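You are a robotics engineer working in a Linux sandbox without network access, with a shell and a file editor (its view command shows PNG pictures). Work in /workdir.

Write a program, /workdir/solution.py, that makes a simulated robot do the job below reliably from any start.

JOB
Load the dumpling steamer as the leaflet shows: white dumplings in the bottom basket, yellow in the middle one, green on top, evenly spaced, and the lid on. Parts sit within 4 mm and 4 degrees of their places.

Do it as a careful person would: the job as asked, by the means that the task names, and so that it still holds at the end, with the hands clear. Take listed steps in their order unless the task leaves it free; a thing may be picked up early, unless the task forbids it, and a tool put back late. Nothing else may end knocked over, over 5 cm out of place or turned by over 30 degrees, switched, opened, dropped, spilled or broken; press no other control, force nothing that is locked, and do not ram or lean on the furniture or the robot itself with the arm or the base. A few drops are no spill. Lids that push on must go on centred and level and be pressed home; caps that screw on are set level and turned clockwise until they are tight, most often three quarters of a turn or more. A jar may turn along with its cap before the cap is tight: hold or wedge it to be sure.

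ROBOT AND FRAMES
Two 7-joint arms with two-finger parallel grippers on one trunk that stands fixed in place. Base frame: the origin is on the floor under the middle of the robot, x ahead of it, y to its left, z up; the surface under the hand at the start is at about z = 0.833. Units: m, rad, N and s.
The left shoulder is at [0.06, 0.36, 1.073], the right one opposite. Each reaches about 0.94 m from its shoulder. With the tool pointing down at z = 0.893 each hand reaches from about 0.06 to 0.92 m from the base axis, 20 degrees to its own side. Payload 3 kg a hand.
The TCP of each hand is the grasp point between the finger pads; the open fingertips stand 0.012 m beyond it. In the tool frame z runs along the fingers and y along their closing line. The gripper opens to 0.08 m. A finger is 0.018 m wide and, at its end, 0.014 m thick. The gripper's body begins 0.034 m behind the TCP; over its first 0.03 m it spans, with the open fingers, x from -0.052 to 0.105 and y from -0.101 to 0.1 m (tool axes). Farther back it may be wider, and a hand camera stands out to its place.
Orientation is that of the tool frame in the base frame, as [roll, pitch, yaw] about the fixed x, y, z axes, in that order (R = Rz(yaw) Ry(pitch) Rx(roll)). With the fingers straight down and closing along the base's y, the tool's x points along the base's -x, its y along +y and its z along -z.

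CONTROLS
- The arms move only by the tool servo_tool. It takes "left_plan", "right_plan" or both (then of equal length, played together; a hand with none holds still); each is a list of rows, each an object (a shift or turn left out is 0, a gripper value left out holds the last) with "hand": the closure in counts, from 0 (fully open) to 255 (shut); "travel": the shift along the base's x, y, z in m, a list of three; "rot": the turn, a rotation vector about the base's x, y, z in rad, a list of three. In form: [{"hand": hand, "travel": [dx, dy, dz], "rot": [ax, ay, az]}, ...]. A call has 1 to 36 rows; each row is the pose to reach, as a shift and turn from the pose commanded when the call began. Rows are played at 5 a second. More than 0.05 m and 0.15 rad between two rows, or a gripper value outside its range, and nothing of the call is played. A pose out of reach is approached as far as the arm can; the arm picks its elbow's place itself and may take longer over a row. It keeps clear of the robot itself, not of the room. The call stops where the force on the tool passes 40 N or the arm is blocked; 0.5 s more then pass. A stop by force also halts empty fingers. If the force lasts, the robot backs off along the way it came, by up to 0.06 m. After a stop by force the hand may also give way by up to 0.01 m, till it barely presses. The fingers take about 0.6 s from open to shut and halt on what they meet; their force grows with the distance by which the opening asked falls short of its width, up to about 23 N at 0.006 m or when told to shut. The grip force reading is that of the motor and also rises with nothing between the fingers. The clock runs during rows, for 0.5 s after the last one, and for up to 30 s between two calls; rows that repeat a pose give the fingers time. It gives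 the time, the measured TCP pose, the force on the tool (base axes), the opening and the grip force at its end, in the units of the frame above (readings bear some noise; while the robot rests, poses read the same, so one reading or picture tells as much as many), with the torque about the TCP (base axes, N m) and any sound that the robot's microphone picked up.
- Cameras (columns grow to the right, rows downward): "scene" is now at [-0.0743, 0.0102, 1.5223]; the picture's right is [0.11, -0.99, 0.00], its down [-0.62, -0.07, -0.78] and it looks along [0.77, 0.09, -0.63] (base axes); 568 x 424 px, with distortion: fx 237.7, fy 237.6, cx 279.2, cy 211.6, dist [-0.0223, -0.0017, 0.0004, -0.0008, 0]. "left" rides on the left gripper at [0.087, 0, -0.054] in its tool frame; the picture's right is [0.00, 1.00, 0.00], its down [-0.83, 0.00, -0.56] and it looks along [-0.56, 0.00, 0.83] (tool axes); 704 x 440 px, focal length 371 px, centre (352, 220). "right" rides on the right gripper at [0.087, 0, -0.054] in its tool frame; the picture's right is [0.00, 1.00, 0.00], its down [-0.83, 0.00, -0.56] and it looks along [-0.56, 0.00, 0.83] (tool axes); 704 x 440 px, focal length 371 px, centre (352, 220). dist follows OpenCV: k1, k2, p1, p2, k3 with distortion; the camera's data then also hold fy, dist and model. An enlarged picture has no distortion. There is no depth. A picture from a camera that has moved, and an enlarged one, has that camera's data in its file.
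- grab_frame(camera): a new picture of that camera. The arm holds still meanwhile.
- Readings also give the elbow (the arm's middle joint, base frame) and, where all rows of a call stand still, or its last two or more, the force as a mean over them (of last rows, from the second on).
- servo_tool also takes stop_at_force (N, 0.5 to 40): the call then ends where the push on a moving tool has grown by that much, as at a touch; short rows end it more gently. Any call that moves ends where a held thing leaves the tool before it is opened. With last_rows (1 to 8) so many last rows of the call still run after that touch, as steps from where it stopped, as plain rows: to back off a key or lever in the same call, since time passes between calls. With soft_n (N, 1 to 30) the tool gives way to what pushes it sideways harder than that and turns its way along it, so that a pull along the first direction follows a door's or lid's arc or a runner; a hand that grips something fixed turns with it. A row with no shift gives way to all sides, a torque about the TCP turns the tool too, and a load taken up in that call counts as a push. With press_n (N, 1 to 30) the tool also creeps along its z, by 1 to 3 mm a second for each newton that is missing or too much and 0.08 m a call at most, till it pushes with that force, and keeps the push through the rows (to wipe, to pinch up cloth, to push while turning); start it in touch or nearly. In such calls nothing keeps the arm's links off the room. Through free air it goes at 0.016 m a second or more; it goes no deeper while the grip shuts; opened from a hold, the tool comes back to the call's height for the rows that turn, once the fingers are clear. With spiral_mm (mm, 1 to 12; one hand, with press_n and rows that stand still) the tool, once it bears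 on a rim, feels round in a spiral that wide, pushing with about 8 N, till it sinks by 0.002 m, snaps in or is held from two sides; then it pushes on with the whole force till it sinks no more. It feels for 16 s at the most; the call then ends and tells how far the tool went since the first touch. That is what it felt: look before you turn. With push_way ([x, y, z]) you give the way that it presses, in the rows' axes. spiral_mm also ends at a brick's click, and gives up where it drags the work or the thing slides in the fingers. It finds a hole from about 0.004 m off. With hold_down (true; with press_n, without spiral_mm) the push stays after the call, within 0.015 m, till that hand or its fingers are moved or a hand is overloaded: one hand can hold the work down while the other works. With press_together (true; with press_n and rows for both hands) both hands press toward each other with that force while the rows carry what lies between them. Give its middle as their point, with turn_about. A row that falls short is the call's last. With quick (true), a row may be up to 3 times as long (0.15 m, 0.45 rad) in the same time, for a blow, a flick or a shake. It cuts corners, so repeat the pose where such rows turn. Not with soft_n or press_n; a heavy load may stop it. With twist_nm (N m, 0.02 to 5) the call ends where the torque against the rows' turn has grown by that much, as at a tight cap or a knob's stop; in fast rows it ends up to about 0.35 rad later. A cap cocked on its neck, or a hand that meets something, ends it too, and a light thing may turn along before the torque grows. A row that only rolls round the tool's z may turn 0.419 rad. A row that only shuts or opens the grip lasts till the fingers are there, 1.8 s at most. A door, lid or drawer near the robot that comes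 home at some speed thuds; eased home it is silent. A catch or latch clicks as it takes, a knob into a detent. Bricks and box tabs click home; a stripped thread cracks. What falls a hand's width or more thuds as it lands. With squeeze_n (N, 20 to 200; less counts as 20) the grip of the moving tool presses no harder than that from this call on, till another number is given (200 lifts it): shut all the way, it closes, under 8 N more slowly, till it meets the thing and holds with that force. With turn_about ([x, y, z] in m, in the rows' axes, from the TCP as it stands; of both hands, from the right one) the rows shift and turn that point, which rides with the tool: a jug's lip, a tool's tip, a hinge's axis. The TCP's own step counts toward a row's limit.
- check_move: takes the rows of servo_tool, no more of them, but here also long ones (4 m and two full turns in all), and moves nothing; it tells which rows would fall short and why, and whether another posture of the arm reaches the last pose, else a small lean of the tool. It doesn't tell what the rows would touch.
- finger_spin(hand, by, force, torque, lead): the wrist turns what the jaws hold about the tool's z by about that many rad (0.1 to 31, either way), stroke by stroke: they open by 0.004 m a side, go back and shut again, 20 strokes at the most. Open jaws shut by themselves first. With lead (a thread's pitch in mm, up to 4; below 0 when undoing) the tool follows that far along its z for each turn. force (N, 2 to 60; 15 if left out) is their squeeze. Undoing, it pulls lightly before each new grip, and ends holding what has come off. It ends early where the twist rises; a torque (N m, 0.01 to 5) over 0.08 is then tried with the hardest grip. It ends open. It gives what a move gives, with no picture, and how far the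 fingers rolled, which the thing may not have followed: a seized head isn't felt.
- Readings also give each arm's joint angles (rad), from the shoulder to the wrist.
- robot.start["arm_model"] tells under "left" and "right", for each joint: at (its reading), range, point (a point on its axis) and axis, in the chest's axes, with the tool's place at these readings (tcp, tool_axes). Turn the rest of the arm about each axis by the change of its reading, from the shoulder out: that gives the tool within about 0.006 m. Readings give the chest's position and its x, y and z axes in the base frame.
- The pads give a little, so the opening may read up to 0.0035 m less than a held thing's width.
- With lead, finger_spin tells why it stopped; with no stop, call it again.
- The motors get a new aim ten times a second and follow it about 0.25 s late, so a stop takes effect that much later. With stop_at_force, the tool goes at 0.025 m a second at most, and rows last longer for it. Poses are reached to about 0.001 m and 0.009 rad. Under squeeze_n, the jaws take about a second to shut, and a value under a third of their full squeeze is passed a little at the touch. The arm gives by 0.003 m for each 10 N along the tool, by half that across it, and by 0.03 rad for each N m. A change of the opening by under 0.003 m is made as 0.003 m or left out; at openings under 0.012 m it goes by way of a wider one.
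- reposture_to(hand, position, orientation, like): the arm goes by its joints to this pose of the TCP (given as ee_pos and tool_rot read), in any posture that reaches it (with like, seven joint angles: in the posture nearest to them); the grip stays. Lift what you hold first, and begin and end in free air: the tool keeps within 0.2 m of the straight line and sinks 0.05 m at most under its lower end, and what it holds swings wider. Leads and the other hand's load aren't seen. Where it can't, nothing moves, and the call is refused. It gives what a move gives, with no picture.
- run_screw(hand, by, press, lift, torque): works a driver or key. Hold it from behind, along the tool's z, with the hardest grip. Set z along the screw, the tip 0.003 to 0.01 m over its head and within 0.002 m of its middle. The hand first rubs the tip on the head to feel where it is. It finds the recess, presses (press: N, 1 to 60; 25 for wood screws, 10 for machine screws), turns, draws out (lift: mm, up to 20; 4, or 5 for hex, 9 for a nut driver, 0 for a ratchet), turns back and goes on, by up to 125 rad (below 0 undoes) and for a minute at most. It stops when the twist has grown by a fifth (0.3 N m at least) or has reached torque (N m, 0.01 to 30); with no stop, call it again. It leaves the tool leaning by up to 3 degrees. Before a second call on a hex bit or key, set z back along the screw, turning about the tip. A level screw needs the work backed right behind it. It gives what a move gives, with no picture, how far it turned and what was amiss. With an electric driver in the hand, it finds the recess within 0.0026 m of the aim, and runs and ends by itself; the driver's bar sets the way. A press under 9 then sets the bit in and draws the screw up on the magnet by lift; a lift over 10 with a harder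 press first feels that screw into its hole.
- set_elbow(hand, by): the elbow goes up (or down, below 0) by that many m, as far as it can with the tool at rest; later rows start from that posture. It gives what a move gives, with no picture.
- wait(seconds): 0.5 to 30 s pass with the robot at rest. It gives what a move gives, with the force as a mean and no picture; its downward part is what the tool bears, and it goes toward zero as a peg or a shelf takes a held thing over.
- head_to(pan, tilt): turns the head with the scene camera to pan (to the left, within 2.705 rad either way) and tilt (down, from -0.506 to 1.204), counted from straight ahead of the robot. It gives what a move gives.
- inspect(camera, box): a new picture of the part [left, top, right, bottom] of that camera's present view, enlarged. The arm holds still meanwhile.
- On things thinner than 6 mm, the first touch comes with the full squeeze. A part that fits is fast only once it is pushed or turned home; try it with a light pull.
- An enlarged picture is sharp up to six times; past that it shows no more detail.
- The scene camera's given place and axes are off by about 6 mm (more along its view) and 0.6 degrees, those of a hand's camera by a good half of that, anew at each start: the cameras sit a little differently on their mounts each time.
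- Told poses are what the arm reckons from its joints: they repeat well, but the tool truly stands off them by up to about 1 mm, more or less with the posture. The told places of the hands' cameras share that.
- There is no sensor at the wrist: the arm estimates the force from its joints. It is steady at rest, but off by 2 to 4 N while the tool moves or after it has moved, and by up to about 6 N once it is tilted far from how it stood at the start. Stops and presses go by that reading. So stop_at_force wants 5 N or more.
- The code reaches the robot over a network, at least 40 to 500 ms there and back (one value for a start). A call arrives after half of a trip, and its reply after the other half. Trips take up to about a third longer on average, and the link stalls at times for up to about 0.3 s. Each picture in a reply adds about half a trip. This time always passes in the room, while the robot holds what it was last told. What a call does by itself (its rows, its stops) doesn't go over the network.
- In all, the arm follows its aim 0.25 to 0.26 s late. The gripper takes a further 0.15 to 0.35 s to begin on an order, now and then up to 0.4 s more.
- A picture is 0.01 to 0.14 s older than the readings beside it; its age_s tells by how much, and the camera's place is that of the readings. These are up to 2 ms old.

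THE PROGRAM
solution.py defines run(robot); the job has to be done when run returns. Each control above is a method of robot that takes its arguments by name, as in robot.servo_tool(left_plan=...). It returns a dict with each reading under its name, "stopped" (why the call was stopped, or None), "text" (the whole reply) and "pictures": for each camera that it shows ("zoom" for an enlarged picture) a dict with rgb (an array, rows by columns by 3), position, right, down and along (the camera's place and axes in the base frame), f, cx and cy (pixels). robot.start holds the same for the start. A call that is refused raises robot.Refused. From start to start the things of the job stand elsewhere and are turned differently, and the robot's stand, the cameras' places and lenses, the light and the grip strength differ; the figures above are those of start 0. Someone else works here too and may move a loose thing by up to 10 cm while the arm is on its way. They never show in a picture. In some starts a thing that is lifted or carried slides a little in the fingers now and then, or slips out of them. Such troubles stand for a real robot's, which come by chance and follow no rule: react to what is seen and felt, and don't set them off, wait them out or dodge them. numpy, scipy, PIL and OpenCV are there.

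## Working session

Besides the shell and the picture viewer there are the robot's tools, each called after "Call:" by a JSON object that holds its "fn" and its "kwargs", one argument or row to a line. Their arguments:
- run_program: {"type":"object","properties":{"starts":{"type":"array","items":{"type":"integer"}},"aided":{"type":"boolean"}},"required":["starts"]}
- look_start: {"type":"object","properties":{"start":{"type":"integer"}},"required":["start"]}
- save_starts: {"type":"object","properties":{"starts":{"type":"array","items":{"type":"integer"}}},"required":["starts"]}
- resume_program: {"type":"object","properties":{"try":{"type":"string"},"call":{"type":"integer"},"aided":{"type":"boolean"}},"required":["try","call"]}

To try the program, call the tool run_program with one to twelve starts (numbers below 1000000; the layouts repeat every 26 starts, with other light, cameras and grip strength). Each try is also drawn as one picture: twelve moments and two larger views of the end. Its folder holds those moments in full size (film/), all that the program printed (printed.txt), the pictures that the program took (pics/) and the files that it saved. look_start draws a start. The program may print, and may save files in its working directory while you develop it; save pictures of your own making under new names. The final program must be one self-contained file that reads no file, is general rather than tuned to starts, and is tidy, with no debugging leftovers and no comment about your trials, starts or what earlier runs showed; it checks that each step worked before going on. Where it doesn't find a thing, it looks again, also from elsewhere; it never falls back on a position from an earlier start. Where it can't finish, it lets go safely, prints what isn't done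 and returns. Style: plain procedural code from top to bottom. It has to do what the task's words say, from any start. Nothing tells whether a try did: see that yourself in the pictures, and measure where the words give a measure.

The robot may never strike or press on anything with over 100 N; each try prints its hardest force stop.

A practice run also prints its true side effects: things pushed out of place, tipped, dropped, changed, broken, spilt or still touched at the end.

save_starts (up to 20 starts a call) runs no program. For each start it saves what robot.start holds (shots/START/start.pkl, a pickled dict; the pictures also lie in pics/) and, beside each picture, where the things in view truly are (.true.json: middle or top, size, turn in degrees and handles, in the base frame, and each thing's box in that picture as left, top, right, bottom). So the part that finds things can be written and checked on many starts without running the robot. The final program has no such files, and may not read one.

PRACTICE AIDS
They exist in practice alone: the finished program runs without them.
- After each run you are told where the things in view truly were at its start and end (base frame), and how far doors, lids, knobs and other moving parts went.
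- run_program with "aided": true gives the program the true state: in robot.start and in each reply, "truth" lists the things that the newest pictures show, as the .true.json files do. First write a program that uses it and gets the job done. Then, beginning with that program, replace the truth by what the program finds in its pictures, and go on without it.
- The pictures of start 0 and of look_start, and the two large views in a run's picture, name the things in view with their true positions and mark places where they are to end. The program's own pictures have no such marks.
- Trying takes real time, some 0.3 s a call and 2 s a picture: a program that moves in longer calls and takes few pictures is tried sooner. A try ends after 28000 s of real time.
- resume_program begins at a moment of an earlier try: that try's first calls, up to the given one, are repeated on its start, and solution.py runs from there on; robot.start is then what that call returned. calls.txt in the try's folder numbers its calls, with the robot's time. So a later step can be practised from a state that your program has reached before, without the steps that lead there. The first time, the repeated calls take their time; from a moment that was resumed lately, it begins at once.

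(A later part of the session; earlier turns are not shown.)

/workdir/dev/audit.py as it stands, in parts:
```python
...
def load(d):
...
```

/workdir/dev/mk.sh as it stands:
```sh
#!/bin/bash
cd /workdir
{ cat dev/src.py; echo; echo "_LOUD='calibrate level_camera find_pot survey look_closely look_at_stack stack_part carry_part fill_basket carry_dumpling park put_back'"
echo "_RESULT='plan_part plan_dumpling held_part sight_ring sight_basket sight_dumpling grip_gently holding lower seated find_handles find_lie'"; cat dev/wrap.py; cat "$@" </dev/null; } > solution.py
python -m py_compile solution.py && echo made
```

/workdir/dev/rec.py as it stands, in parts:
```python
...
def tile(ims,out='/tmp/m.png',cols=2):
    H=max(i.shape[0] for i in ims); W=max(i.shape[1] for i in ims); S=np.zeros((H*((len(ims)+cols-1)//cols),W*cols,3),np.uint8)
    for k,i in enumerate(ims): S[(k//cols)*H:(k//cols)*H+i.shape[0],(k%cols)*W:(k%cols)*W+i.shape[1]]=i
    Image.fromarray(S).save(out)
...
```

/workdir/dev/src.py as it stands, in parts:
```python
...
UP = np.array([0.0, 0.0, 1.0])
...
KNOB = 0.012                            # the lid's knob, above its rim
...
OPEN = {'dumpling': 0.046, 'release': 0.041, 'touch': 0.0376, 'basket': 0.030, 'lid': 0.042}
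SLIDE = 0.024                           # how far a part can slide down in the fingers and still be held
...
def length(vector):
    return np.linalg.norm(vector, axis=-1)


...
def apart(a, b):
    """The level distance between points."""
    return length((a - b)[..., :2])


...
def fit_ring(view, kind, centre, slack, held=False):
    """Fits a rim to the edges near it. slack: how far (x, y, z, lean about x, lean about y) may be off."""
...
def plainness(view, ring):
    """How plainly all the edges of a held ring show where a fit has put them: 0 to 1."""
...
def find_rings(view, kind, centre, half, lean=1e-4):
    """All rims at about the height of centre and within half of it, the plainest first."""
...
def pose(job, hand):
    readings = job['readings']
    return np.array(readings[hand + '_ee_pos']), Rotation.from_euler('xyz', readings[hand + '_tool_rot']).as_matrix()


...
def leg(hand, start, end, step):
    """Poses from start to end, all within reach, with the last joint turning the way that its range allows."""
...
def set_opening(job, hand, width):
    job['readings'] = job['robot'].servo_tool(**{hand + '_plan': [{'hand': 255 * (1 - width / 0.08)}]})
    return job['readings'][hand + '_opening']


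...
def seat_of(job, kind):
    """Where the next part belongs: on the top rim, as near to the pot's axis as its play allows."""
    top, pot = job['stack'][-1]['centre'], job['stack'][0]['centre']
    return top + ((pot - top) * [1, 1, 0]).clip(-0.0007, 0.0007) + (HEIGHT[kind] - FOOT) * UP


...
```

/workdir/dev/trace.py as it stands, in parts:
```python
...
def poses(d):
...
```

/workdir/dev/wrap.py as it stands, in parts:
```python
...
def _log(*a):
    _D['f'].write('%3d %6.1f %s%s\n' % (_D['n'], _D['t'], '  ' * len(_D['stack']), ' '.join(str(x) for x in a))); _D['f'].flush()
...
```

```bash
cd /workdir; export OMP_NUM_THREADS=1 OPENBLAS_NUM_THREADS=1; ls -d runs/039_start* | xargs -P2 -n1 python dev/audit.py | grep start | sort; python dev/trace.py runs/039_start*; cp /tmp/m.png /tmp/grips.png; python - <<'E'
import sys,glob
sys.path.insert(0,'/workdir/dev')
from rec import *
tile([cv2.resize(i,(140,140),interpolation=cv2.INTER_AREA) for i in sum([pickle.load(open(f,'rb'))[1] for f in sorted(glob.glob('/tmp/audit_039*'))],[])],cols=9)
E
```

```text
039_start212 [0.76  0.165]  | w@224 www 1.5 1.7 1.2 | y@344 yyy 1.6 1.7 2.0 | g@464 ggg 0.3 0.7 1.4
039_start213 [0.76  0.165]  | w@184 www 0.8 0.7 1.0 | y@322 yyy 0.6 1.4 0.7 | g@443 ggg 0.8 0.7 0.9
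039_start214 [ 0.76  -0.035]  | w@185 www 0.5 0.5 0.6 | y@327 yyy 1.5 1.7 1.2 | g@445 ggg 1.7 1.4 0.3
039_start215 [0.76  0.015]  | w@223 www 1.2 0.4 0.8 | y@347 yyy 0.4 0.6 1.1 | g@487 ggg 0.3 0.2 1.8
039_start216 [0.76  0.015]  | w@189 www 0.8 0.3 1.7 | y@312 yyy 1.6 0.9 1.5 | g@430 ggg 0.9 1.0 0.5
039_start217 [0.76  0.065]  | w@187 www 1.0 1.5 1.1 | y@312 yyy 0.2 0.8 1.1 | g@530 ggg 0.1 1.3 0.7
039_start218 [0.76  0.065]  | w@206 www 1.7 1.6 1.5 | y@330 yyy 1.1 1.2 1.0 | g@448 ggg 0.6 0.7 0.6
039_start219 [ 0.76  -0.035]  | w@204 www 2.0 1.3 0.8 | y@344 yyy 1.3 0.2 1.2 | g@462 ggg 0.3 0.7 1.1
039_start220 [0.76  0.065]  | w@183 www 1.1 1.5 0.3 | y@309 yyy 0.1 0.9 0.8 | g@456 ggg 1.1 1.0 0.7
039_start221 [0.76  0.015]  | w@188 www 1.8 1.1 2.1 | y@309 yyy 0.9 1.2 0.8 | g@464 ggg 0.9 0.8 0.7
039_start222 [0.76  0.065]  | w@186 www 0.9 1.3 1.2 | y@310 yyy 1.5 0.6 1.8 | g@454 ggg 2.0 1.0 1.2
039_start223 [0.76  0.065]  | w@187 www 1.5 1.0 1.3 | y@313 yyy 0.7 0.2 1.2 | g@430 ggg 2.0 1.5 1.0
212 10 82:Ts 111:Ts 137:Tr 167:Ts 228:Ts 254:Ts 280:Ts 340:Ts 367:Ts 392:Ts
213 9 81:Ts 105:Ts 130:Ts 191:Ts 230:Ts 257:Ts 318:Ts 344:Ts 370:Ts
214 10 80:Ts 105:Ts 130:Ts 188:Bs 211:Ts 235:Ts 261:Ts 324:Ts 348:Ts 374:Ts
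215 10 81:Ts 107:Ts 133:Ts 226:Ts 253:Ts 279:Ts 335:Bs 361:Ts 387:Ts 413:Ts
216 9 80:Ts 106:Ts 132:Ts 195:Ts 221:Ts 247:Ts 307:Ts 334:Ts 360:Ts
217 12 82:Ts 107:Ts 133:Ts 195:Ts 223:Ts 249:Ts 303:Bs 329:Ts 350:B- 375:Ts 401:Tr 428:Ts
218 9 100:Ts 125:Ts 151:Ts 213:Ts 239:Ts 266:Ts 328:Ts 353:Ts 378:Ts
219 10 80:Bs 103:Ts 127:Ts 152:Ts 232:Ts 257:Ts 282:Ts 344:Ts 370:Ts 394:Ts
220 9 81:Ts 105:Ts 131:Ts 193:Ts 220:Ts 248:Ts 309:Ts 333:Ts 357:Ts
221 11 80:Ts 106:Ts 132:Ts 193:Ts 219:Ts 245:Ts 300:Bs 319:Bs 343:Ts 367:Ts 393:Ts
222 9 81:Ts 105:Ts 131:Ts 193:Ts 220:Ts 246:Ts 307:Ts 332:Ts 358:Ts
223 10 81:Ts 106:Ts 132:Ts 194:Ts 221:Ts 249:Ts 310:Ts 335:Ts 360:Ts 415:Bs
```

View /tmp/m.png

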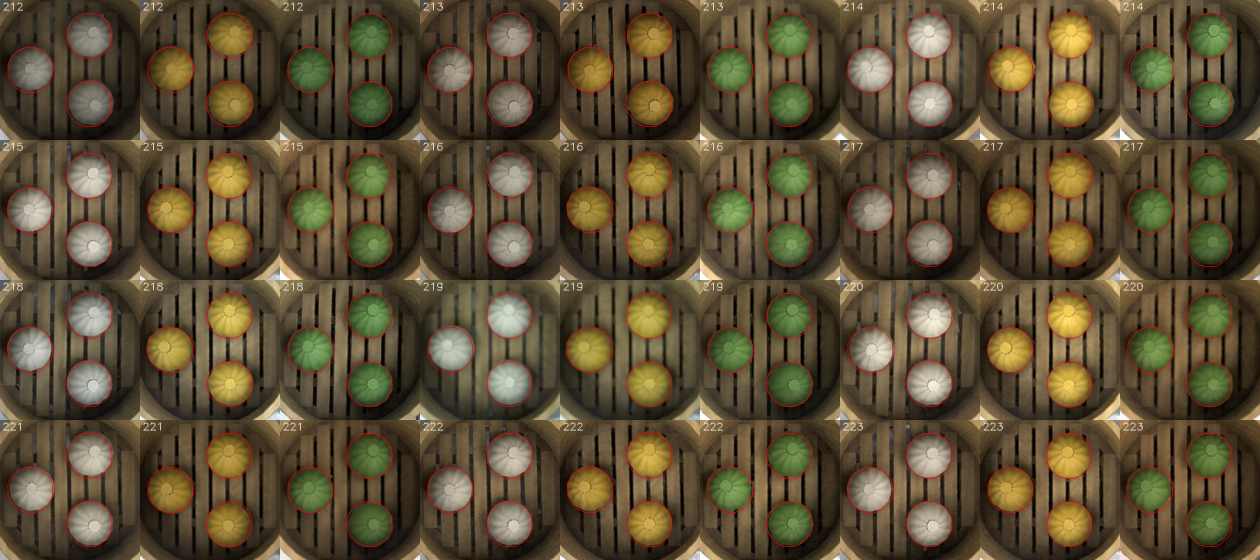

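View /tmp/grips.png

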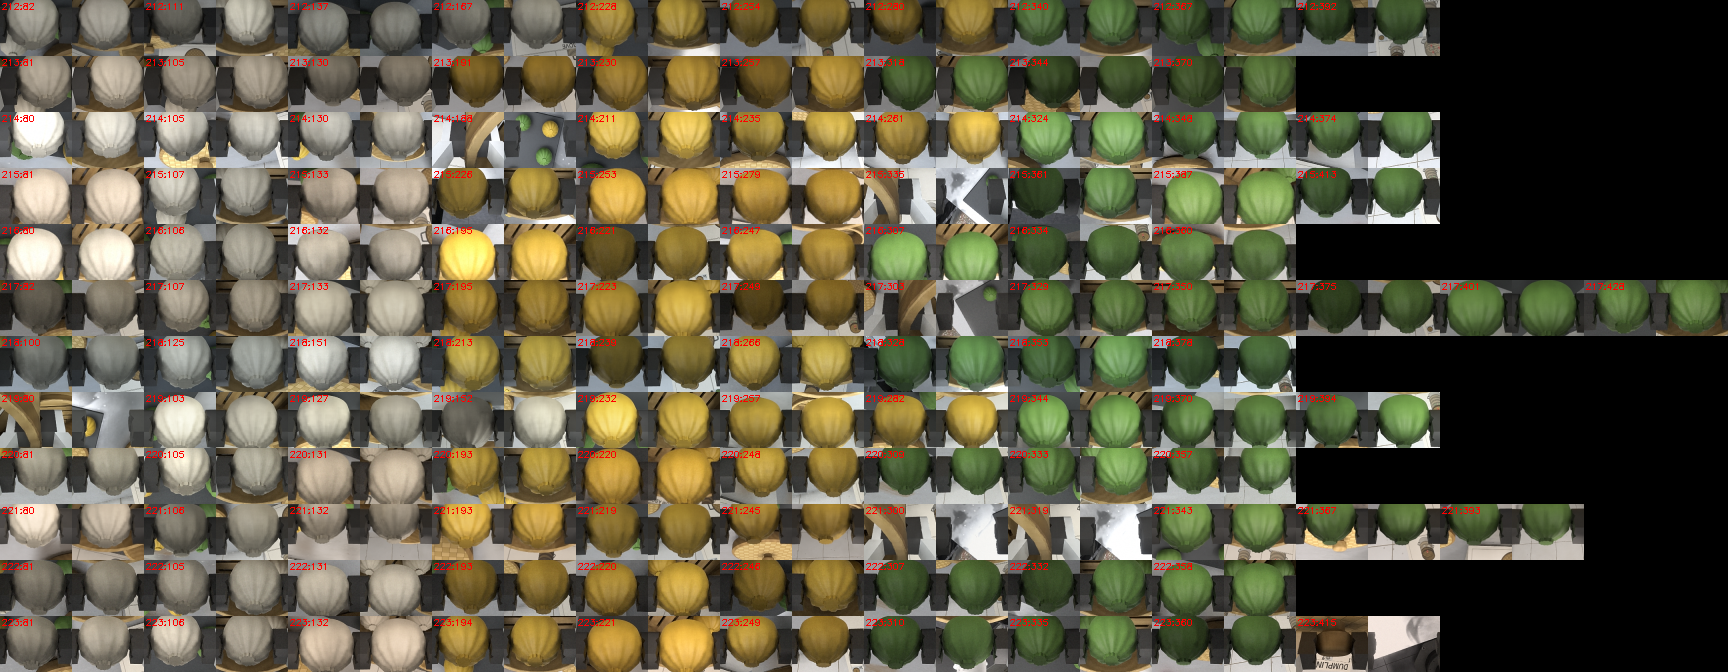

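```bash
cd /workdir; export OMP_NUM_THREADS=1 OPENBLAS_NUM_THREADS=1; python - <<'E'
import sys
sys.path.insert(0,'/workdir/dev')
from trace import *
ims=[]
for d,a,b in (('217',440,545),('215',145,215),('213',200,228)):
    for p in poses('runs/039_start'+d):
        if a<=p['call']<=b:
            i=np.array(Image.open(p['file']).convert('RGB').rotate(180).resize((240,150),Image.LANCZOS))
            cv2.putText(i,'%s:%d z%.3f'%(d,p['call'],p['here'][2]),(2,145),0,0.45,(255,0,0),1); ims.append(i)
print(len(ims)); tile(ims,cols=7)
E
```

```text
44
```

View /tmp/m.png

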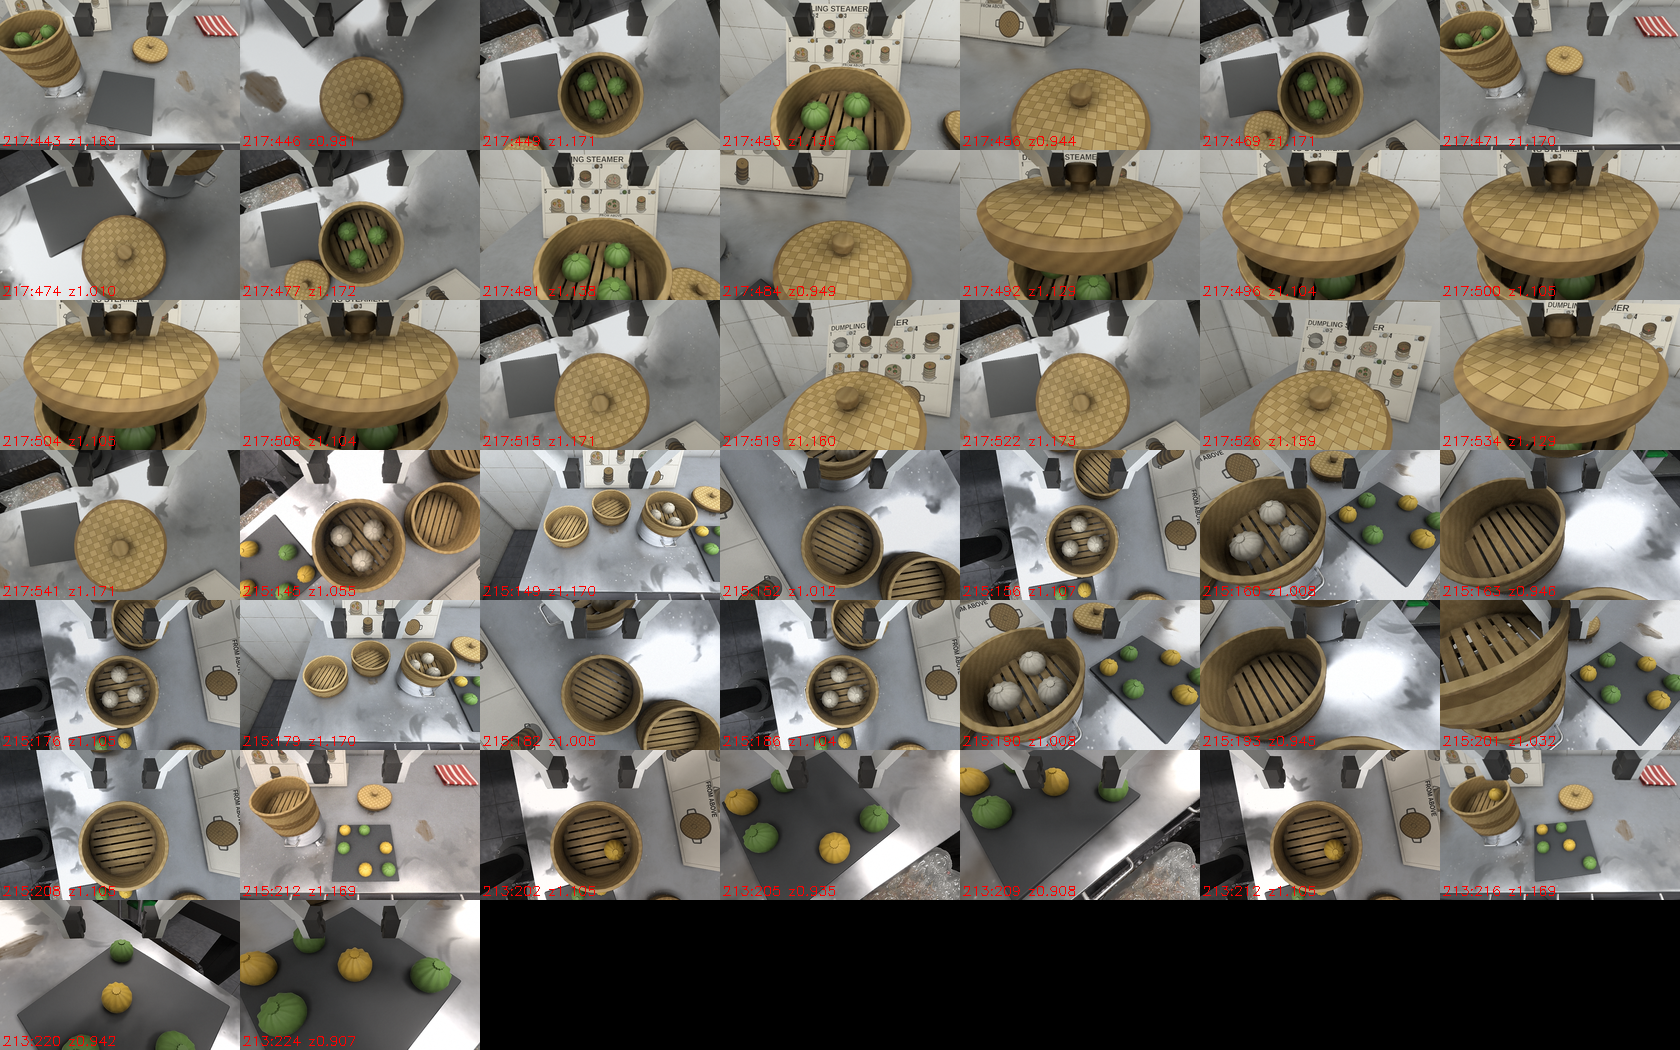

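```bash
cd /workdir; export OMP_NUM_THREADS=1 OPENBLAS_NUM_THREADS=1; sed -n '456,470p;484,542p' runs/039_start217/calls.txt | awk '{printf "%s:%s%s ",$1,$2,substr($4,1,1)}'; echo; cat > dev/t64.py <<'E'
import sys
sys.path.insert(0,'/workdir/dev')
from audit import *
from trace import poses
d='runs/039_start217'; V=load(d); P=poses(d); B={p['call']:v for p,v in zip(P,V)}
def f(r): return '%s c %s axis %s sup %.2f grain %s'%(r['kind'],r['centre'],r['axis'],r['support'],r.get('grain') and np.degrees(r['grain']).round(1))
for n,c in ((446,(0.898,-0.257)),(471,(0.83,-0.2)),(474,(0.83,-0.2))):
    for lean in (1e-4,0.1):
        print(n,lean,[f(r) for r in find_rings(B[n],'lid',np.r_[c,0.858],0.12,lean)[:1]])
for n in (449,469,477): print(n,[f(r) for r in find_rings(B[n],'basket',np.r_[0.76,0.065,1.05],0.05,0.05)[:1]])
for n in (515,522,541): print(n,[f(r) for r in find_rings(B[n],'lid',np.r_[0.76,0.065,1.068],0.05,0.05)[:1]])
print(519,f(fit_ring(B[519],'lid',np.r_[0.76,0.065,1.068],[0.02,0.02,0.005,0.05,0.05])))
for n in (484,492,496,500,504,508,519,526,534):
    v=B[n]; c=v['here']+v['R']@(0.0065*UP)-KNOB*UP
    print(n,'tcp',v['here'],'tilt %.1f'%np.degrees(np.arcsin(-v['R'][2,0])),'yaw %.1f'%np.degrees(np.arctan2(-v['R'][0,1],v['R'][1,1])),'open %.1f'%(v['open']*1e3))
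    if n in (484,519,526): continue
    r=max([fit_ring(v,'lid',c-s*UP,[0.002,0.002,0.004,0.03,0.03],True) for s in np.linspace(0,SLIDE,7)],key=lambda r:plainness(v,r))
    print('      ',f(r),'plain %.2f'%plainness(v,r),'off',((r['centre']-c)*1e3).round(1))
ims=[cv2.resize(np.ascontiguousarray(B[n]['rgb'].astype(np.uint8)[::-1,::-1]),(560,350)) for n in (474,484,492,508,519,534)]; tile(ims,cols=3)
E
python dev/t64.py
```

```text
456:821.5g 457:822.8s 458:825.6s 459:826.8s 460:828.1s 461:831.4s 462:833.4s 463:835.6s 464:838.6s 465:839.8s 466:841.6s 467:843.3s 468:848.7s 469:848.8g 470:855.3s 484:880.1g 485:881.5s 486:884.3s 487:886.0s 488:887.2s 489:890.5s 490:893.6s 491:894.6s 492:894.7g 493:896.1s 494:898.5s 495:899.5s 496:899.6g 497:901.1s 498:902.5s 499:903.5s 500:903.6g 501:905.0s 502:906.5s 503:907.5s 504:907.6g 505:909.0s 506:910.4s 507:911.4s 508:911.5g 509:912.9s 510:914.4s 511:915.6s 512:917.4s 513:918.4s 514:924.2s 515:924.3g 516:925.5s 517:930.8s 518:931.6s 519:931.7g 520:932.7s 521:937.9s 522:938.0g 523:939.2s 524:944.4s 525:945.3s 526:945.4g 527:946.6s 528:949.4s 529:951.1s 530:952.3s 531:953.4s 532:954.2s 533:955.1s 534:955.2g 535:956.6s 536:959.3s 537:960.5s 538:962.3s 539:963.2s 540:968.5s 541:968.6g 542:974.6s 
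446 0.0001 ['lid c [ 0.8991 -0.2567  0.8564] axis [-0.  0.  1.] sup 1.00 grain 13.3']
446 0.1 ['lid c [ 0.8989 -0.2566  0.8562] axis [-0.0087  0.0064  0.9999] sup 1.00 grain 13.3']
471 0.0001 ['lid c [ 0.8335 -0.1503  0.8664] axis [0. 0. 1.] sup 0.47 grain 12.0']
471 0.1 ['lid c [ 0.8424 -0.1509  0.862 ] axis [ 0.0585 -0.0093  0.9982] sup 0.85 grain 12.1']
474 0.0001 ['lid c [ 0.8431 -0.1492  0.8611] axis [ 0. -0.  1.] sup 0.91 grain 10.8']
474 0.1 ['lid c [ 0.8448 -0.1495  0.8604] axis [ 0.0732 -0.0126  0.9972] sup 0.98 grain 10.7']
449 ['basket c [0.7598 0.0664 1.0482] axis [-0.0014  0.0016  1.    ] sup 1.00 grain -1.8']
469 ['basket c [0.7598 0.0662 1.0484] axis [-0.0043  0.005   1.    ] sup 1.00 grain -2.2']
477 ['basket c [0.7598 0.0676 1.0484] axis [0.0041 0.0047 1.    ] sup 1.00 grain -1.1']
515 ['lid c [0.7647 0.0639 1.0725] axis [-0.0032 -0.1806  0.9835] sup 0.68 grain -0.5']
522 ['lid c [0.7649 0.0669 1.0708] axis [-0.0645 -0.0323  0.9974] sup 0.93 grain -0.3']
541 ['lid c [0.7597 0.0677 1.0667] axis [ 0.0023 -0.0075  1.    ] sup 1.00 grain 0.8']
519 lid c [0.7665 0.0668 1.0691] axis [0.0442 0.0181 0.9989] sup 0.34 grain None
484 tcp [ 0.8409 -0.1496  0.9486] tilt 19.9 yaw 19.8 open 40.5
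492 tcp [0.7578 0.0645 1.129 ] tilt 20.1 yaw 9.2 open 21.0
       lid c [0.7599 0.0635 1.0967] axis [ 0.0331 -0.002   0.9994] sup 0.41 grain None plain 0.12 off [ -0.   -1.4 -14.2]
496 tcp [0.7577 0.0647 1.1039] tilt 20.0 yaw 9.2 open 21.0
       lid c [0.7592 0.0653 1.0736] axis [-0.0154 -0.0113  0.9998] sup 0.43 grain None plain 0.13 off [ -0.7   0.2 -12.2]
500 tcp [0.7576 0.0646 1.1047] tilt 20.2 yaw 9.2 open 21.0
       lid c [0.7598 0.0652 1.0737] axis [-0.0248 -0.0166  0.9996] sup 0.45 grain None plain 0.14 off [  0.    0.2 -12.9]
504 tcp [0.7609 0.0648 1.1046] tilt 20.2 yaw 9.2 open 21.0
       lid c [0.7631 0.0653 1.0738] axis [-0.0273 -0.0086  0.9996] sup 0.46 grain None plain 0.12 off [ -0.    0.1 -12.7]
508 tcp [0.7577 0.0668 1.1045] tilt 20.2 yaw 9.2 open 21.0
       lid c [0.7601 0.0675 1.071 ] axis [ 0.0094 -0.0061  0.9999] sup 0.42 grain None plain 0.13 off [  0.2   0.3 -15.3]
519 tcp [0.7617 0.0597 1.1599] tilt 25.9 yaw 30.6 open 41.0
526 tcp [0.7616 0.0652 1.1592] tilt 24.1 yaw 30.1 open 41.0
534 tcp [0.7582 0.0653 1.1293] tilt 19.8 yaw 30.1 open 21.0
       lid c [0.7598 0.0665 1.1109] axis [-0.0065 -0.0054  1.    ] sup 0.60 grain None plain 0.36 off [-0.3  0.  -0.3]
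```

View /tmp/m.png

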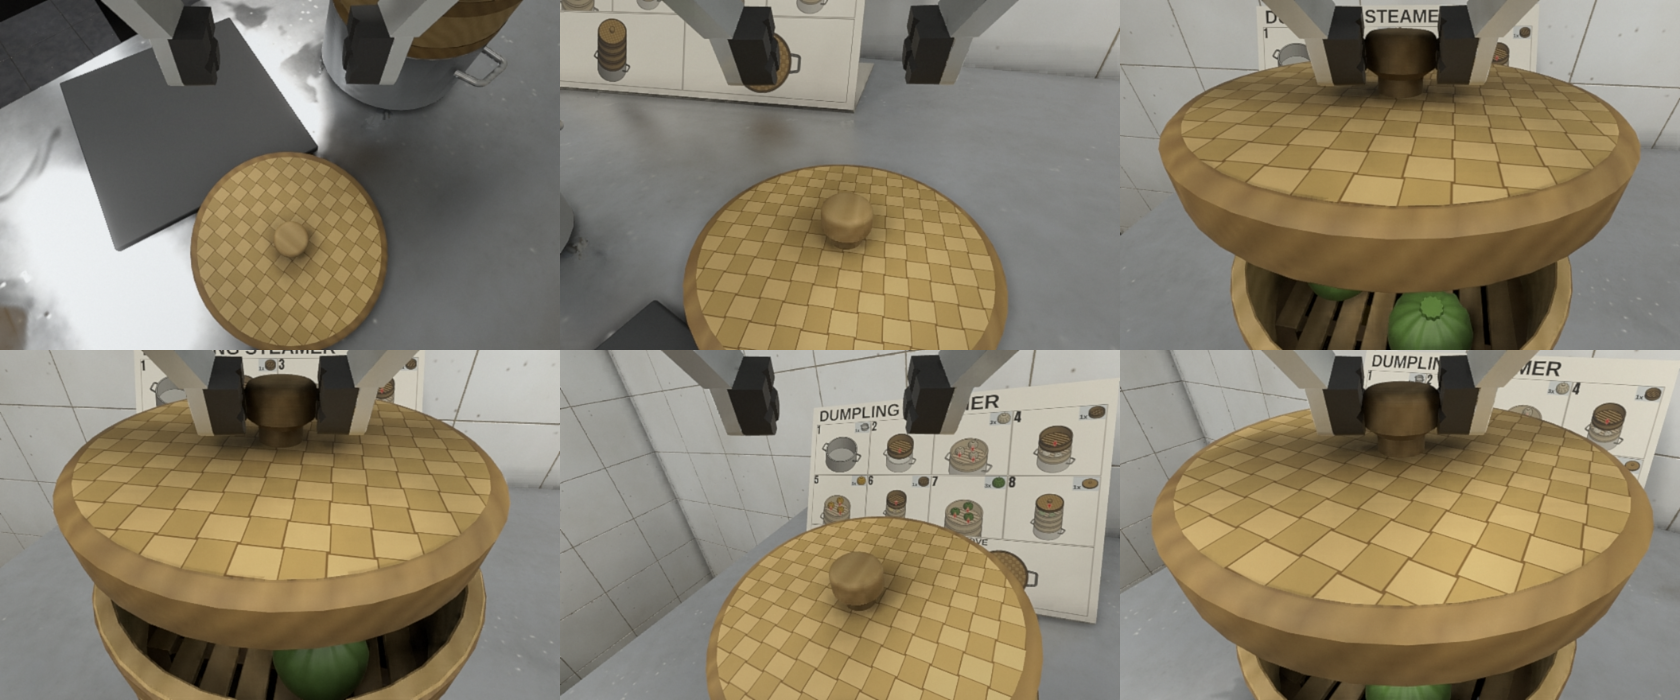

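```bash
cd /workdir; cat > dev/x4.py <<'E'

# experiment: lets go of each ring once at a random point of its carry; no dumplings are loaded
_X = {'armed': False, 'left': 0.0, 'rng': None, 'k': 0}
_stack_part, _move, _carry_part = stack_part, move, carry_part
def fill_basket(job, colour): return True
def stack_part(job, kind):
    if _X['rng'] is None: _X['rng'] = np.random.default_rng(int(abs(sum(job['robot'].start['left_ee_pos'])) * 1e4))
    _X['armed'] = True
    return _stack_part(job, kind)
def carry_part(job, plan):
    c, seat = plan['part']['centre'], seat_of(job, plan['part']['kind'])
    _X['left'] = _X['rng'].uniform(0.1, 1.0) * (seat[2] + 0.044 - c[2] + apart(seat, c))
    return _carry_part(job, plan)
def move(job, hand, position, rotation, step=0.03, **options):
    if _X['armed'] and job['load'] and not options:
        here, facing = pose(job, hand); d = length(position - here)
        if d > _X['left']:
            P, R = leg(hand, (here, facing), (position, rotation), 0.004); i = int(_X['left'] / d * len(P))
            _move(job, hand, P[i], R[i], step); _X['armed'] = False
            set_opening(job, hand, OPEN[job['load']['kind']]); job['readings'] = job['robot'].wait(seconds=2); set_opening(job, hand, 0.0)
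            _X['show'] = job['load']['kind']; _log('DROPPED', job['load']['kind'], P[i])
            return False
        _X['left'] -= d
    return _move(job, hand, position, rotation, step, **options)
_las = look_at_stack
def look_at_stack(job, hand, kind=None, wanted=0):
    if _X.get('show'):
        T = job['robot'].grab_frame(camera='scene')['truth']
        _log('LANDED', [(t['name'][7:10], t['centre'], t['tilt']) for t in T if _X['show'] in t['name']]); _X['show'] = None
    return _las(job, hand, kind, wanted)
E
dev/mk.sh dev/x4.py
```

```text
made
```

Call:
{"fn": "run_program", "kwargs": {
  "starts": [1,2,5,6,9,11,19,24],
  "aided": true
}}

```text
start 1: the program ran to its end; ended at 390 s after 181 calls; force stops 0; side effects: none; picture: runs/040_start1/film.png
truly, at the start (base frame, m): bamboo basket middle [0.66, 0.176, 0.861], turned -89.0 degrees; white dumpling middle [0.61, -0.151, 0.847], turned -148.0 degrees; white dumpling middle [0.751, -0.196, 0.855], turned -53.0 degrees; white dumpling middle [0.783, -0.343, 0.847], turned 64.0 degrees; bamboo basket middle [0.84, 0.18, 0.861], turned -55.0 degrees; yellow dumpling middle [0.685, -0.193, 0.855], turned -93.0 degrees; yellow dumpling middle [0.748, -0.262, 0.855], turned -53.0 degrees; yellow dumpling middle [0.82, -0.133, 0.855], turned -13.0 degrees; bamboo basket middle [0.752, 0.333, 0.861], turned -20.0 degrees; green dumpling middle [0.682, -0.259, 0.855], turned -93.0 degrees; green dumpling middle [0.754, -0.13, 0.855], turned -53.0 degrees; green dumpling middle [0.817, -0.199, 0.855], turned -13.0 degrees; bamboo lid middle [0.966, -0.232, 0.854], turned -71.0 degrees; steamer pot middle [0.76, 0.015, 0.868], turned 0.0 degrees; dumpling board middle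 [0.751, -0.196, 0.837], turned -93.0 degrees
truly, at the end (base frame, m): bamboo basket middle [0.727, 0.052, 0.931], turned -28.0 degrees; white dumpling middle [0.61, -0.151, 0.847], turned -148.0 degrees; white dumpling middle [0.751, -0.196, 0.855], turned -53.0 degrees; white dumpling middle [0.783, -0.343, 0.847], turned 64.0 degrees; bamboo basket middle [0.84, 0.18, 0.861], turned -55.0 degrees; yellow dumpling middle [0.685, -0.193, 0.855], turned -93.0 degrees; yellow dumpling middle [0.748, -0.262, 0.855], turned -53.0 degrees; yellow dumpling middle [0.82, -0.133, 0.855], turned -13.0 degrees; bamboo basket middle [0.752, 0.333, 0.861], turned -20.0 degrees; green dumpling middle [0.682, -0.259, 0.855], turned -93.0 degrees; green dumpling middle [0.754, -0.13, 0.855], turned -53.0 degrees; green dumpling middle [0.817, -0.199, 0.855], turned -13.0 degrees; bamboo lid middle [0.966, -0.232, 0.854], turned -71.0 degrees
Not done: bottom basket, white dumplings, middle basket, yellow dumplings, top basket, green dumplings, lid
calls 181 time 389.8 cpu 24

start 2: the program ran to its end; ended at 609 s after 317 calls; force stops 0; side effects: ds basket2 was dropped, not set down; ds basket1 was dropped, not set down; ds lid was dropped, not set down; picture: runs/040_start2/film.png
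truly, at the start (base frame, m): bamboo basket middle [0.665, 0.18, 0.861], turned -90.0 degrees; white dumpling middle [0.614, -0.12, 0.855], turned -91.0 degrees; white dumpling middle [0.679, -0.187, 0.855], turned -51.0 degrees; white dumpling middle [0.743, -0.255, 0.855], turned -11.0 degrees; bamboo basket middle [0.84, 0.18, 0.861], turned -55.0 degrees; yellow dumpling middle [0.613, -0.186, 0.855], turned -91.0 degrees; yellow dumpling middle [0.677, -0.253, 0.855], turned -51.0 degrees; yellow dumpling middle [0.746, -0.123, 0.855], turned -11.0 degrees; bamboo basket middle [0.752, 0.333, 0.861], turned -20.0 degrees; green dumpling middle [0.611, -0.252, 0.855], turned -91.0 degrees; green dumpling middle [0.68, -0.121, 0.855], turned -51.0 degrees; green dumpling middle [0.745, -0.189, 0.855], turned -11.0 degrees; bamboo lid middle [0.937, -0.3, 0.854], turned 52.0 degrees; dumpling board middle [0.679, -0.187, 0.837], turned -91.0 degrees
truly, at the end (base frame, m): bamboo basket middle [0.759, 0.013, 0.924], turned 0.0 degrees; white dumpling middle [0.614, -0.12, 0.855], turned -91.0 degrees; white dumpling middle [0.679, -0.187, 0.855], turned -51.0 degrees; white dumpling middle [0.743, -0.255, 0.855], turned -11.0 degrees; bamboo basket middle [0.76, 0.014, 0.973], turned 0.0 degrees; yellow dumpling middle [0.613, -0.186, 0.855], turned -91.0 degrees; yellow dumpling middle [0.677, -0.253, 0.855], turned -51.0 degrees; yellow dumpling middle [0.746, -0.123, 0.855], turned -11.0 degrees; bamboo basket middle [0.76, 0.015, 1.022], turned 1.0 degrees; green dumpling middle [0.611, -0.252, 0.855], turned -91.0 degrees; green dumpling middle [0.68, -0.121, 0.855], turned -51.0 degrees; green dumpling middle [0.745, -0.189, 0.855], turned -11.0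 degrees; bamboo lid middle [0.759, 0.015, 1.064], turned 90.0 degrees
The steamer is loaded.
calls 317 time 609.3 cpu 33

start 5: the program ran to its end; ended at 1053 s after 458 calls; force stops 0; side effects: ds lid was dropped, not set down; ds basket2 was dropped, not set down; ds basket0 was dropped, not set down; picture: runs/040_start5/film.png
truly, at the start (base frame, m): bamboo basket middle [0.665, 0.33, 0.861], turned -90.0 degrees; white dumpling middle [0.612, 0.01, 0.855], turned -83.0 degrees; white dumpling middle [0.686, -0.048, 0.855], turned -43.0 degrees; white dumpling middle [0.76, -0.105, 0.855], turned -3.0 degrees; bamboo basket middle [0.84, 0.33, 0.861], turned -55.0 degrees; yellow dumpling middle [0.62, -0.056, 0.855], turned -83.0 degrees; yellow dumpling middle [0.694, -0.113, 0.855], turned -43.0 degrees; yellow dumpling middle [0.744, 0.026, 0.855], turned -3.0 degrees; bamboo basket middle [0.801, 0.49, 0.861], turned -20.0 degrees; green dumpling middle [0.629, -0.121, 0.855], turned -83.0 degrees; green dumpling middle [0.678, 0.018, 0.855], turned -43.0 degrees; green dumpling middle [0.752, -0.04, 0.855], turned -3.0 degrees; bamboo lid middle [0.905, -0.101, 0.854], turned -69.0 degrees; dumpling board middle [0.686, -0.048, 0.837], turned -83.0 degrees; steamer pot middle [0.76, 0.165, 0.868], turned 0.0 degrees
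truly, at the end (base frame, m): bamboo basket middle [0.759, 0.165, 0.924], turned -1.0 degrees; white dumpling middle [0.612, 0.01, 0.855], turned -83.0 degrees; white dumpling middle [0.686, -0.048, 0.855], turned -43.0 degrees; white dumpling middle [0.76, -0.105, 0.855], turned -3.0 degrees; bamboo basket middle [0.759, 0.165, 0.973], turned 0.0 degrees; yellow dumpling middle [0.62, -0.056, 0.855], turned -83.0 degrees; yellow dumpling middle [0.694, -0.113, 0.855], turned -43.0 degrees; yellow dumpling middle [0.714, 0.025, 0.855], turned -16.0 degrees; bamboo basket middle [0.758, 0.166, 1.022], turned -2.0 degrees; green dumpling middle [0.628, -0.121, 0.855], turned -83.0 degrees; green dumpling middle [0.677, 0.018, 0.855], turned -43.0 degrees; green dumpling middle [0.752, -0.04, 0.855], turned -3.0 degrees; bamboo lid middle [0.838, 0.027, 0.855], turned -74.0 degrees
Not done: lid
calls 458 time 1053.2 cpu 81

start 6: the program ran to its end; ended at 568 s after 290 calls; force stops 0; side effects: none; picture: runs/040_start6/film.png
truly, at the start (base frame, m): bamboo basket middle [0.665, 0.13, 0.861], turned -90.0 degrees; white dumpling middle [0.676, -0.174, 0.855], turned -93.0 degrees; white dumpling middle [0.738, -0.244, 0.855], turned -53.0 degrees; white dumpling middle [0.816, -0.33, 0.855], turned 49.0 degrees; bamboo basket middle [0.867, 0.13, 0.861], turned -59.0 degrees; yellow dumpling middle [0.673, -0.24, 0.855], turned -93.0 degrees; yellow dumpling middle [0.735, -0.31, 0.855], turned -53.0 degrees; yellow dumpling middle [0.808, -0.181, 0.855], turned -13.0 degrees; bamboo basket middle [0.759, 0.282, 0.861], turned -18.0 degrees; green dumpling middle [0.669, -0.306, 0.855], turned -93.0 degrees; green dumpling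 middle [0.742, -0.178, 0.855], turned -53.0 degrees; green dumpling middle [0.804, -0.247, 0.855], turned -13.0 degrees; bamboo lid middle [0.977, -0.294, 0.854], turned -89.0 degrees; dumpling board middle [0.738, -0.244, 0.837], turned -93.0 degrees
truly, at the end (base frame, m): bamboo basket middle [0.762, -0.035, 0.924], turned 2.0 degrees; white dumpling middle [0.676, -0.174, 0.855], turned -93.0 degrees; white dumpling middle [0.738, -0.244, 0.855], turned -53.0 degrees; white dumpling middle [0.816, -0.33, 0.855], turned 49.0 degrees; bamboo basket middle [0.761, -0.036, 0.973], turned 0.0 degrees; yellow dumpling middle [0.673, -0.24, 0.855], turned -93.0 degrees; yellow dumpling middle [0.735, -0.31, 0.855], turned -53.0 degrees; yellow dumpling middle [0.808, -0.181, 0.855], turned -13.0 degrees; bamboo basket middle [0.76, -0.035, 1.022], turned -1.0 degrees; green dumpling middle [0.669, -0.306, 0.855], turned -93.0 degrees; green dumpling middle [0.742, -0.178, 0.855], turned -53.0 degrees; green dumpling middle [0.804, -0.247, 0.855], turned -13.0 degrees; bamboo lid middle [0.759, -0.036, 1.064], turned -90.0 degrees
The steamer is loaded.
calls 290 time 567.8 cpu 30

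start 9: the program ran to its end; ended at 797 s after 322 calls; force stops 0; side effects: none; picture: runs/040_start9/film.png
truly, at the start (base frame, m): bamboo basket middle [0.651, 0.253, 0.861], turned -94.0 degrees; white dumpling middle [0.631, -0.068, 0.855], turned -101.0 degrees; white dumpling middle [0.683, -0.146, 0.855], turned -61.0 degrees; white dumpling middle [0.735, -0.223, 0.855], turned -21.0 degrees; bamboo basket middle [0.872, 0.236, 0.861], turned -9.0 degrees; yellow dumpling middle [0.618, -0.133, 0.855], turned -101.0 degrees; yellow dumpling middle [0.67, -0.21, 0.855], turned -61.0 degrees; yellow dumpling middle [0.761, -0.093, 0.855], turned -21.0 degrees; bamboo basket middle [0.742, 0.423, 0.861], turned -2.0 degrees; green dumpling middle [0.606, -0.198, 0.855], turned -101.0 degrees; green dumpling middle [0.696, -0.081, 0.855], turned -61.0 degrees; green dumpling middle [0.748, -0.158, 0.855], turned -21.0 degrees; bamboo lid middle [0.898, -0.257, 0.854], turned 13.0 degrees; steamer pot middle [0.76, 0.065, 0.868], turned 0.0 degrees; dumpling board middle [0.683, -0.146, 0.837], turned -101.0 degrees
truly, at the end (base frame, m): bamboo basket middle [0.76, 0.062, 0.924], turned 1.0 degrees; white dumpling middle [0.631, -0.068, 0.855], turned -101.0 degrees; white dumpling middle [0.683, -0.146, 0.855], turned -61.0 degrees; white dumpling middle [0.735, -0.223, 0.855], turned -21.0 degrees; bamboo basket middle [0.827, 0.165, 0.907], turned -6.0 degrees; yellow dumpling middle [0.618, -0.133, 0.855], turned -101.0 degrees; yellow dumpling middle [0.67, -0.21, 0.855], turned -61.0 degrees; yellow dumpling middle [0.761, -0.093, 0.855], turned -21.0 degrees; bamboo basket middle [0.761, 0.061, 0.973], turned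 -1.0 degrees; green dumpling middle [0.606, -0.198, 0.855], turned -101.0 degrees; green dumpling middle [0.696, -0.081, 0.855], turned -61.0 degrees; green dumpling middle [0.748, -0.158, 0.855], turned -21.0 degrees; bamboo lid middle [0.898, -0.257, 0.854], turned 13.0 degrees
Not done: top basket, green dumplings, lid
calls 322 time 796.8 cpu 94

start 11: the program ran to its end; ended at 789 s after 368 calls; force stops 0; side effects: none; picture: runs/040_start11/film.png
truly, at the start (base frame, m): bamboo basket middle [0.665, 0.13, 0.861], turned -90.0 degrees; white dumpling middle [0.615, -0.193, 0.855], turned -94.0 degrees; white dumpling middle [0.676, -0.263, 0.855], turned -54.0 degrees; white dumpling middle [0.759, -0.377, 0.851], turned 70.0 degrees; bamboo basket middle [0.84, 0.13, 0.861], turned -55.0 degrees; yellow dumpling middle [0.61, -0.259, 0.855], turned -94.0 degrees; yellow dumpling middle [0.671, -0.329, 0.855], turned -54.0 degrees; yellow dumpling middle [0.746, -0.202, 0.855], turned -14.0 degrees; bamboo basket middle [0.789, 0.281, 0.861], turned -15.0 degrees; green dumpling middle [0.605, -0.324, 0.855], turned -94.0 degrees; green dumpling middle [0.681, -0.198, 0.855], turned -54.0 degrees; green dumpling middle [0.742, -0.268, 0.855], turned -14.0 degrees; bamboo lid middle [0.899, -0.266, 0.854], turned 123.0 degrees; dumpling board middle [0.676, -0.263, 0.837], turned -94.0 degrees; steamer pot middle [0.76, -0.035, 0.868], turned 0.0 degrees
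truly, at the end (base frame, m): bamboo basket middle [0.76, -0.038, 0.924], turned -1.0 degrees; white dumpling middle [0.615, -0.193, 0.855], turned -94.0 degrees; white dumpling middle [0.676, -0.263, 0.855], turned -54.0 degrees; white dumpling middle [0.759, -0.377, 0.851], turned 70.0 degrees; bamboo basket middle [0.76, -0.039, 0.973], turned 0.0 degrees; yellow dumpling middle [0.61, -0.259, 0.855], turned -94.0 degrees; yellow dumpling middle [0.671, -0.329, 0.855], turned -54.0 degrees; yellow dumpling middle [0.746, -0.202, 0.855], turned -14.0 degrees; bamboo basket middle [0.782, 0.066, 0.905], turned -17.0 degrees; green dumpling middle [0.605, -0.324, 0.855], turned -94.0 degrees; green dumpling middle [0.681, -0.198, 0.855], turned -54.0 degrees; green dumpling middle [0.742, -0.268, 0.855], turned -14.0 degrees; bamboo lid middle [0.899, -0.266, 0.854], turned 123.0 degrees
Not done: top basket, green dumplings, lid
calls 368 time 789.2 cpu 84

start 19: the program ran to its end; ended at 690 s after 329 calls; force stops 0; side effects: none; picture: runs/040_start19/film.png
truly, at the start (base frame, m): bamboo basket middle [0.715, 0.28, 0.861], turned -90.0 degrees; white dumpling middle [0.63, -0.057, 0.852], turned 154.0 degrees; white dumpling middle [0.733, -0.146, 0.855], turned -51.0 degrees; white dumpling middle [0.798, -0.213, 0.855], turned -11.0 degrees; bamboo basket middle [0.89, 0.28, 0.861], turned -55.0 degrees; yellow dumpling middle [0.667, -0.145, 0.855], turned -91.0 degrees; yellow dumpling middle [0.732, -0.212, 0.855], turned -51.0 degrees; yellow dumpling middle [0.8, -0.081, 0.855], turned -11.0 degrees; bamboo basket middle [0.804, 0.434, 0.861], turned -17.0 degrees; green dumpling middle [0.666, -0.211, 0.855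], turned -91.0 degrees; green dumpling middle [0.734, -0.08, 0.855], turned -51.0 degrees; green dumpling middle [0.799, -0.147, 0.855], turned -11.0 degrees; bamboo lid middle [0.946, -0.127, 0.854], turned -86.0 degrees; dumpling board middle [0.733, -0.146, 0.837], turned -91.0 degrees; steamer pot middle [0.81, 0.115, 0.868], turned 0.0 degrees
truly, at the end (base frame, m): bamboo basket middle [0.81, 0.115, 0.924], turned 1.0 degrees; white dumpling middle [0.63, -0.057, 0.852], turned 154.0 degrees; white dumpling middle [0.733, -0.146, 0.855], turned -51.0 degrees; white dumpling middle [0.798, -0.213, 0.855], turned -11.0 degrees; bamboo basket middle [0.81, 0.116, 0.973], turned 0.0 degrees; yellow dumpling middle [0.667, -0.145, 0.855], turned -91.0 degrees; yellow dumpling middle [0.732, -0.212, 0.855], turned -51.0 degrees; yellow dumpling middle [0.8, -0.081, 0.855], turned -11.0 degrees; bamboo basket middle [0.811, 0.117, 1.022], turned 1.0 degrees; green dumpling middle [0.666, -0.211, 0.855], turned -91.0 degrees; green dumpling middle [0.734, -0.08, 0.855], turned -51.0 degrees; green dumpling middle [0.799, -0.147, 0.855], turned -11.0 degrees; bamboo lid middle [0.81, 0.116, 1.064], turned -90.0 degrees
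The steamer is loaded.
calls 329 time 689.9 cpu 34

start 24: the program ran to its end; ended at 558 s after 298 calls; force stops 0; side effects: ds basket1 was dropped, not set down; ds lid was dropped, not set down; ds basket2 was dropped, not set down; picture: runs/040_start24/film.png
truly, at the start (base frame, m): bamboo basket middle [0.665, 0.13, 0.861], turned -90.0 degrees; white dumpling middle [0.593, -0.178, 0.851], turned -36.0 degrees; white dumpling middle [0.69, -0.276, 0.855], turned -56.0 degrees; white dumpling middle [0.825, -0.351, 0.847], turned -168.0 degrees; bamboo basket middle [0.84, 0.13, 0.861], turned -55.0 degrees; yellow dumpling middle [0.625, -0.269, 0.855], turned -96.0 degrees; yellow dumpling middle [0.683, -0.342, 0.855], turned -56.0 degrees; yellow dumpling middle [0.763, -0.217, 0.855], turned -16.0 degrees; bamboo basket middle [0.749, 0.287, 0.861], turned -20.0 degrees; green dumpling middle [0.618, -0.335, 0.855], turned -96.0 degrees; green dumpling middle [0.697, -0.211, 0.855], turned -56.0 degrees; green dumpling middle [0.756, -0.283, 0.855], turned -16.0 degrees; bamboo lid middle [0.94, -0.322, 0.854], turned 0.0 degrees; steamer pot middle [0.76, -0.035, 0.868], turned 0.0 degrees; dumpling board middle [0.69, -0.276, 0.837], turned -96.0 degrees
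truly, at the end (base frame, m): bamboo basket middle [0.76, -0.034, 0.924], turned 1.0 degrees; white dumpling middle [0.593, -0.178, 0.851], turned -36.0 degrees; white dumpling middle [0.69, -0.276, 0.855], turned -56.0 degrees; white dumpling middle [0.825, -0.351, 0.847], turned -168.0 degrees; bamboo basket middle [0.758, -0.035, 0.973], turned -1.0 degrees; yellow dumpling middle [0.625, -0.269, 0.855], turned -96.0 degrees; yellow dumpling middle [0.683, -0.342, 0.855], turned -56.0 degrees; yellow dumpling middle [0.763, -0.217, 0.855], turned -16.0 degrees; bamboo basket middle [0.759, -0.033, 1.022], turned 0.0 degrees; green dumpling middle [0.618, -0.335, 0.855], turned -96.0 degrees; green dumpling middle [0.697, -0.211, 0.855], turned -56.0 degrees; green dumpling middle [0.756, -0.283, 0.855], turned -16.0 degrees; bamboo lid middle [0.758, -0.033, 1.064], turned 0.0 degrees
The steamer is loaded.
calls 298 time 558.2 cpu 30
```

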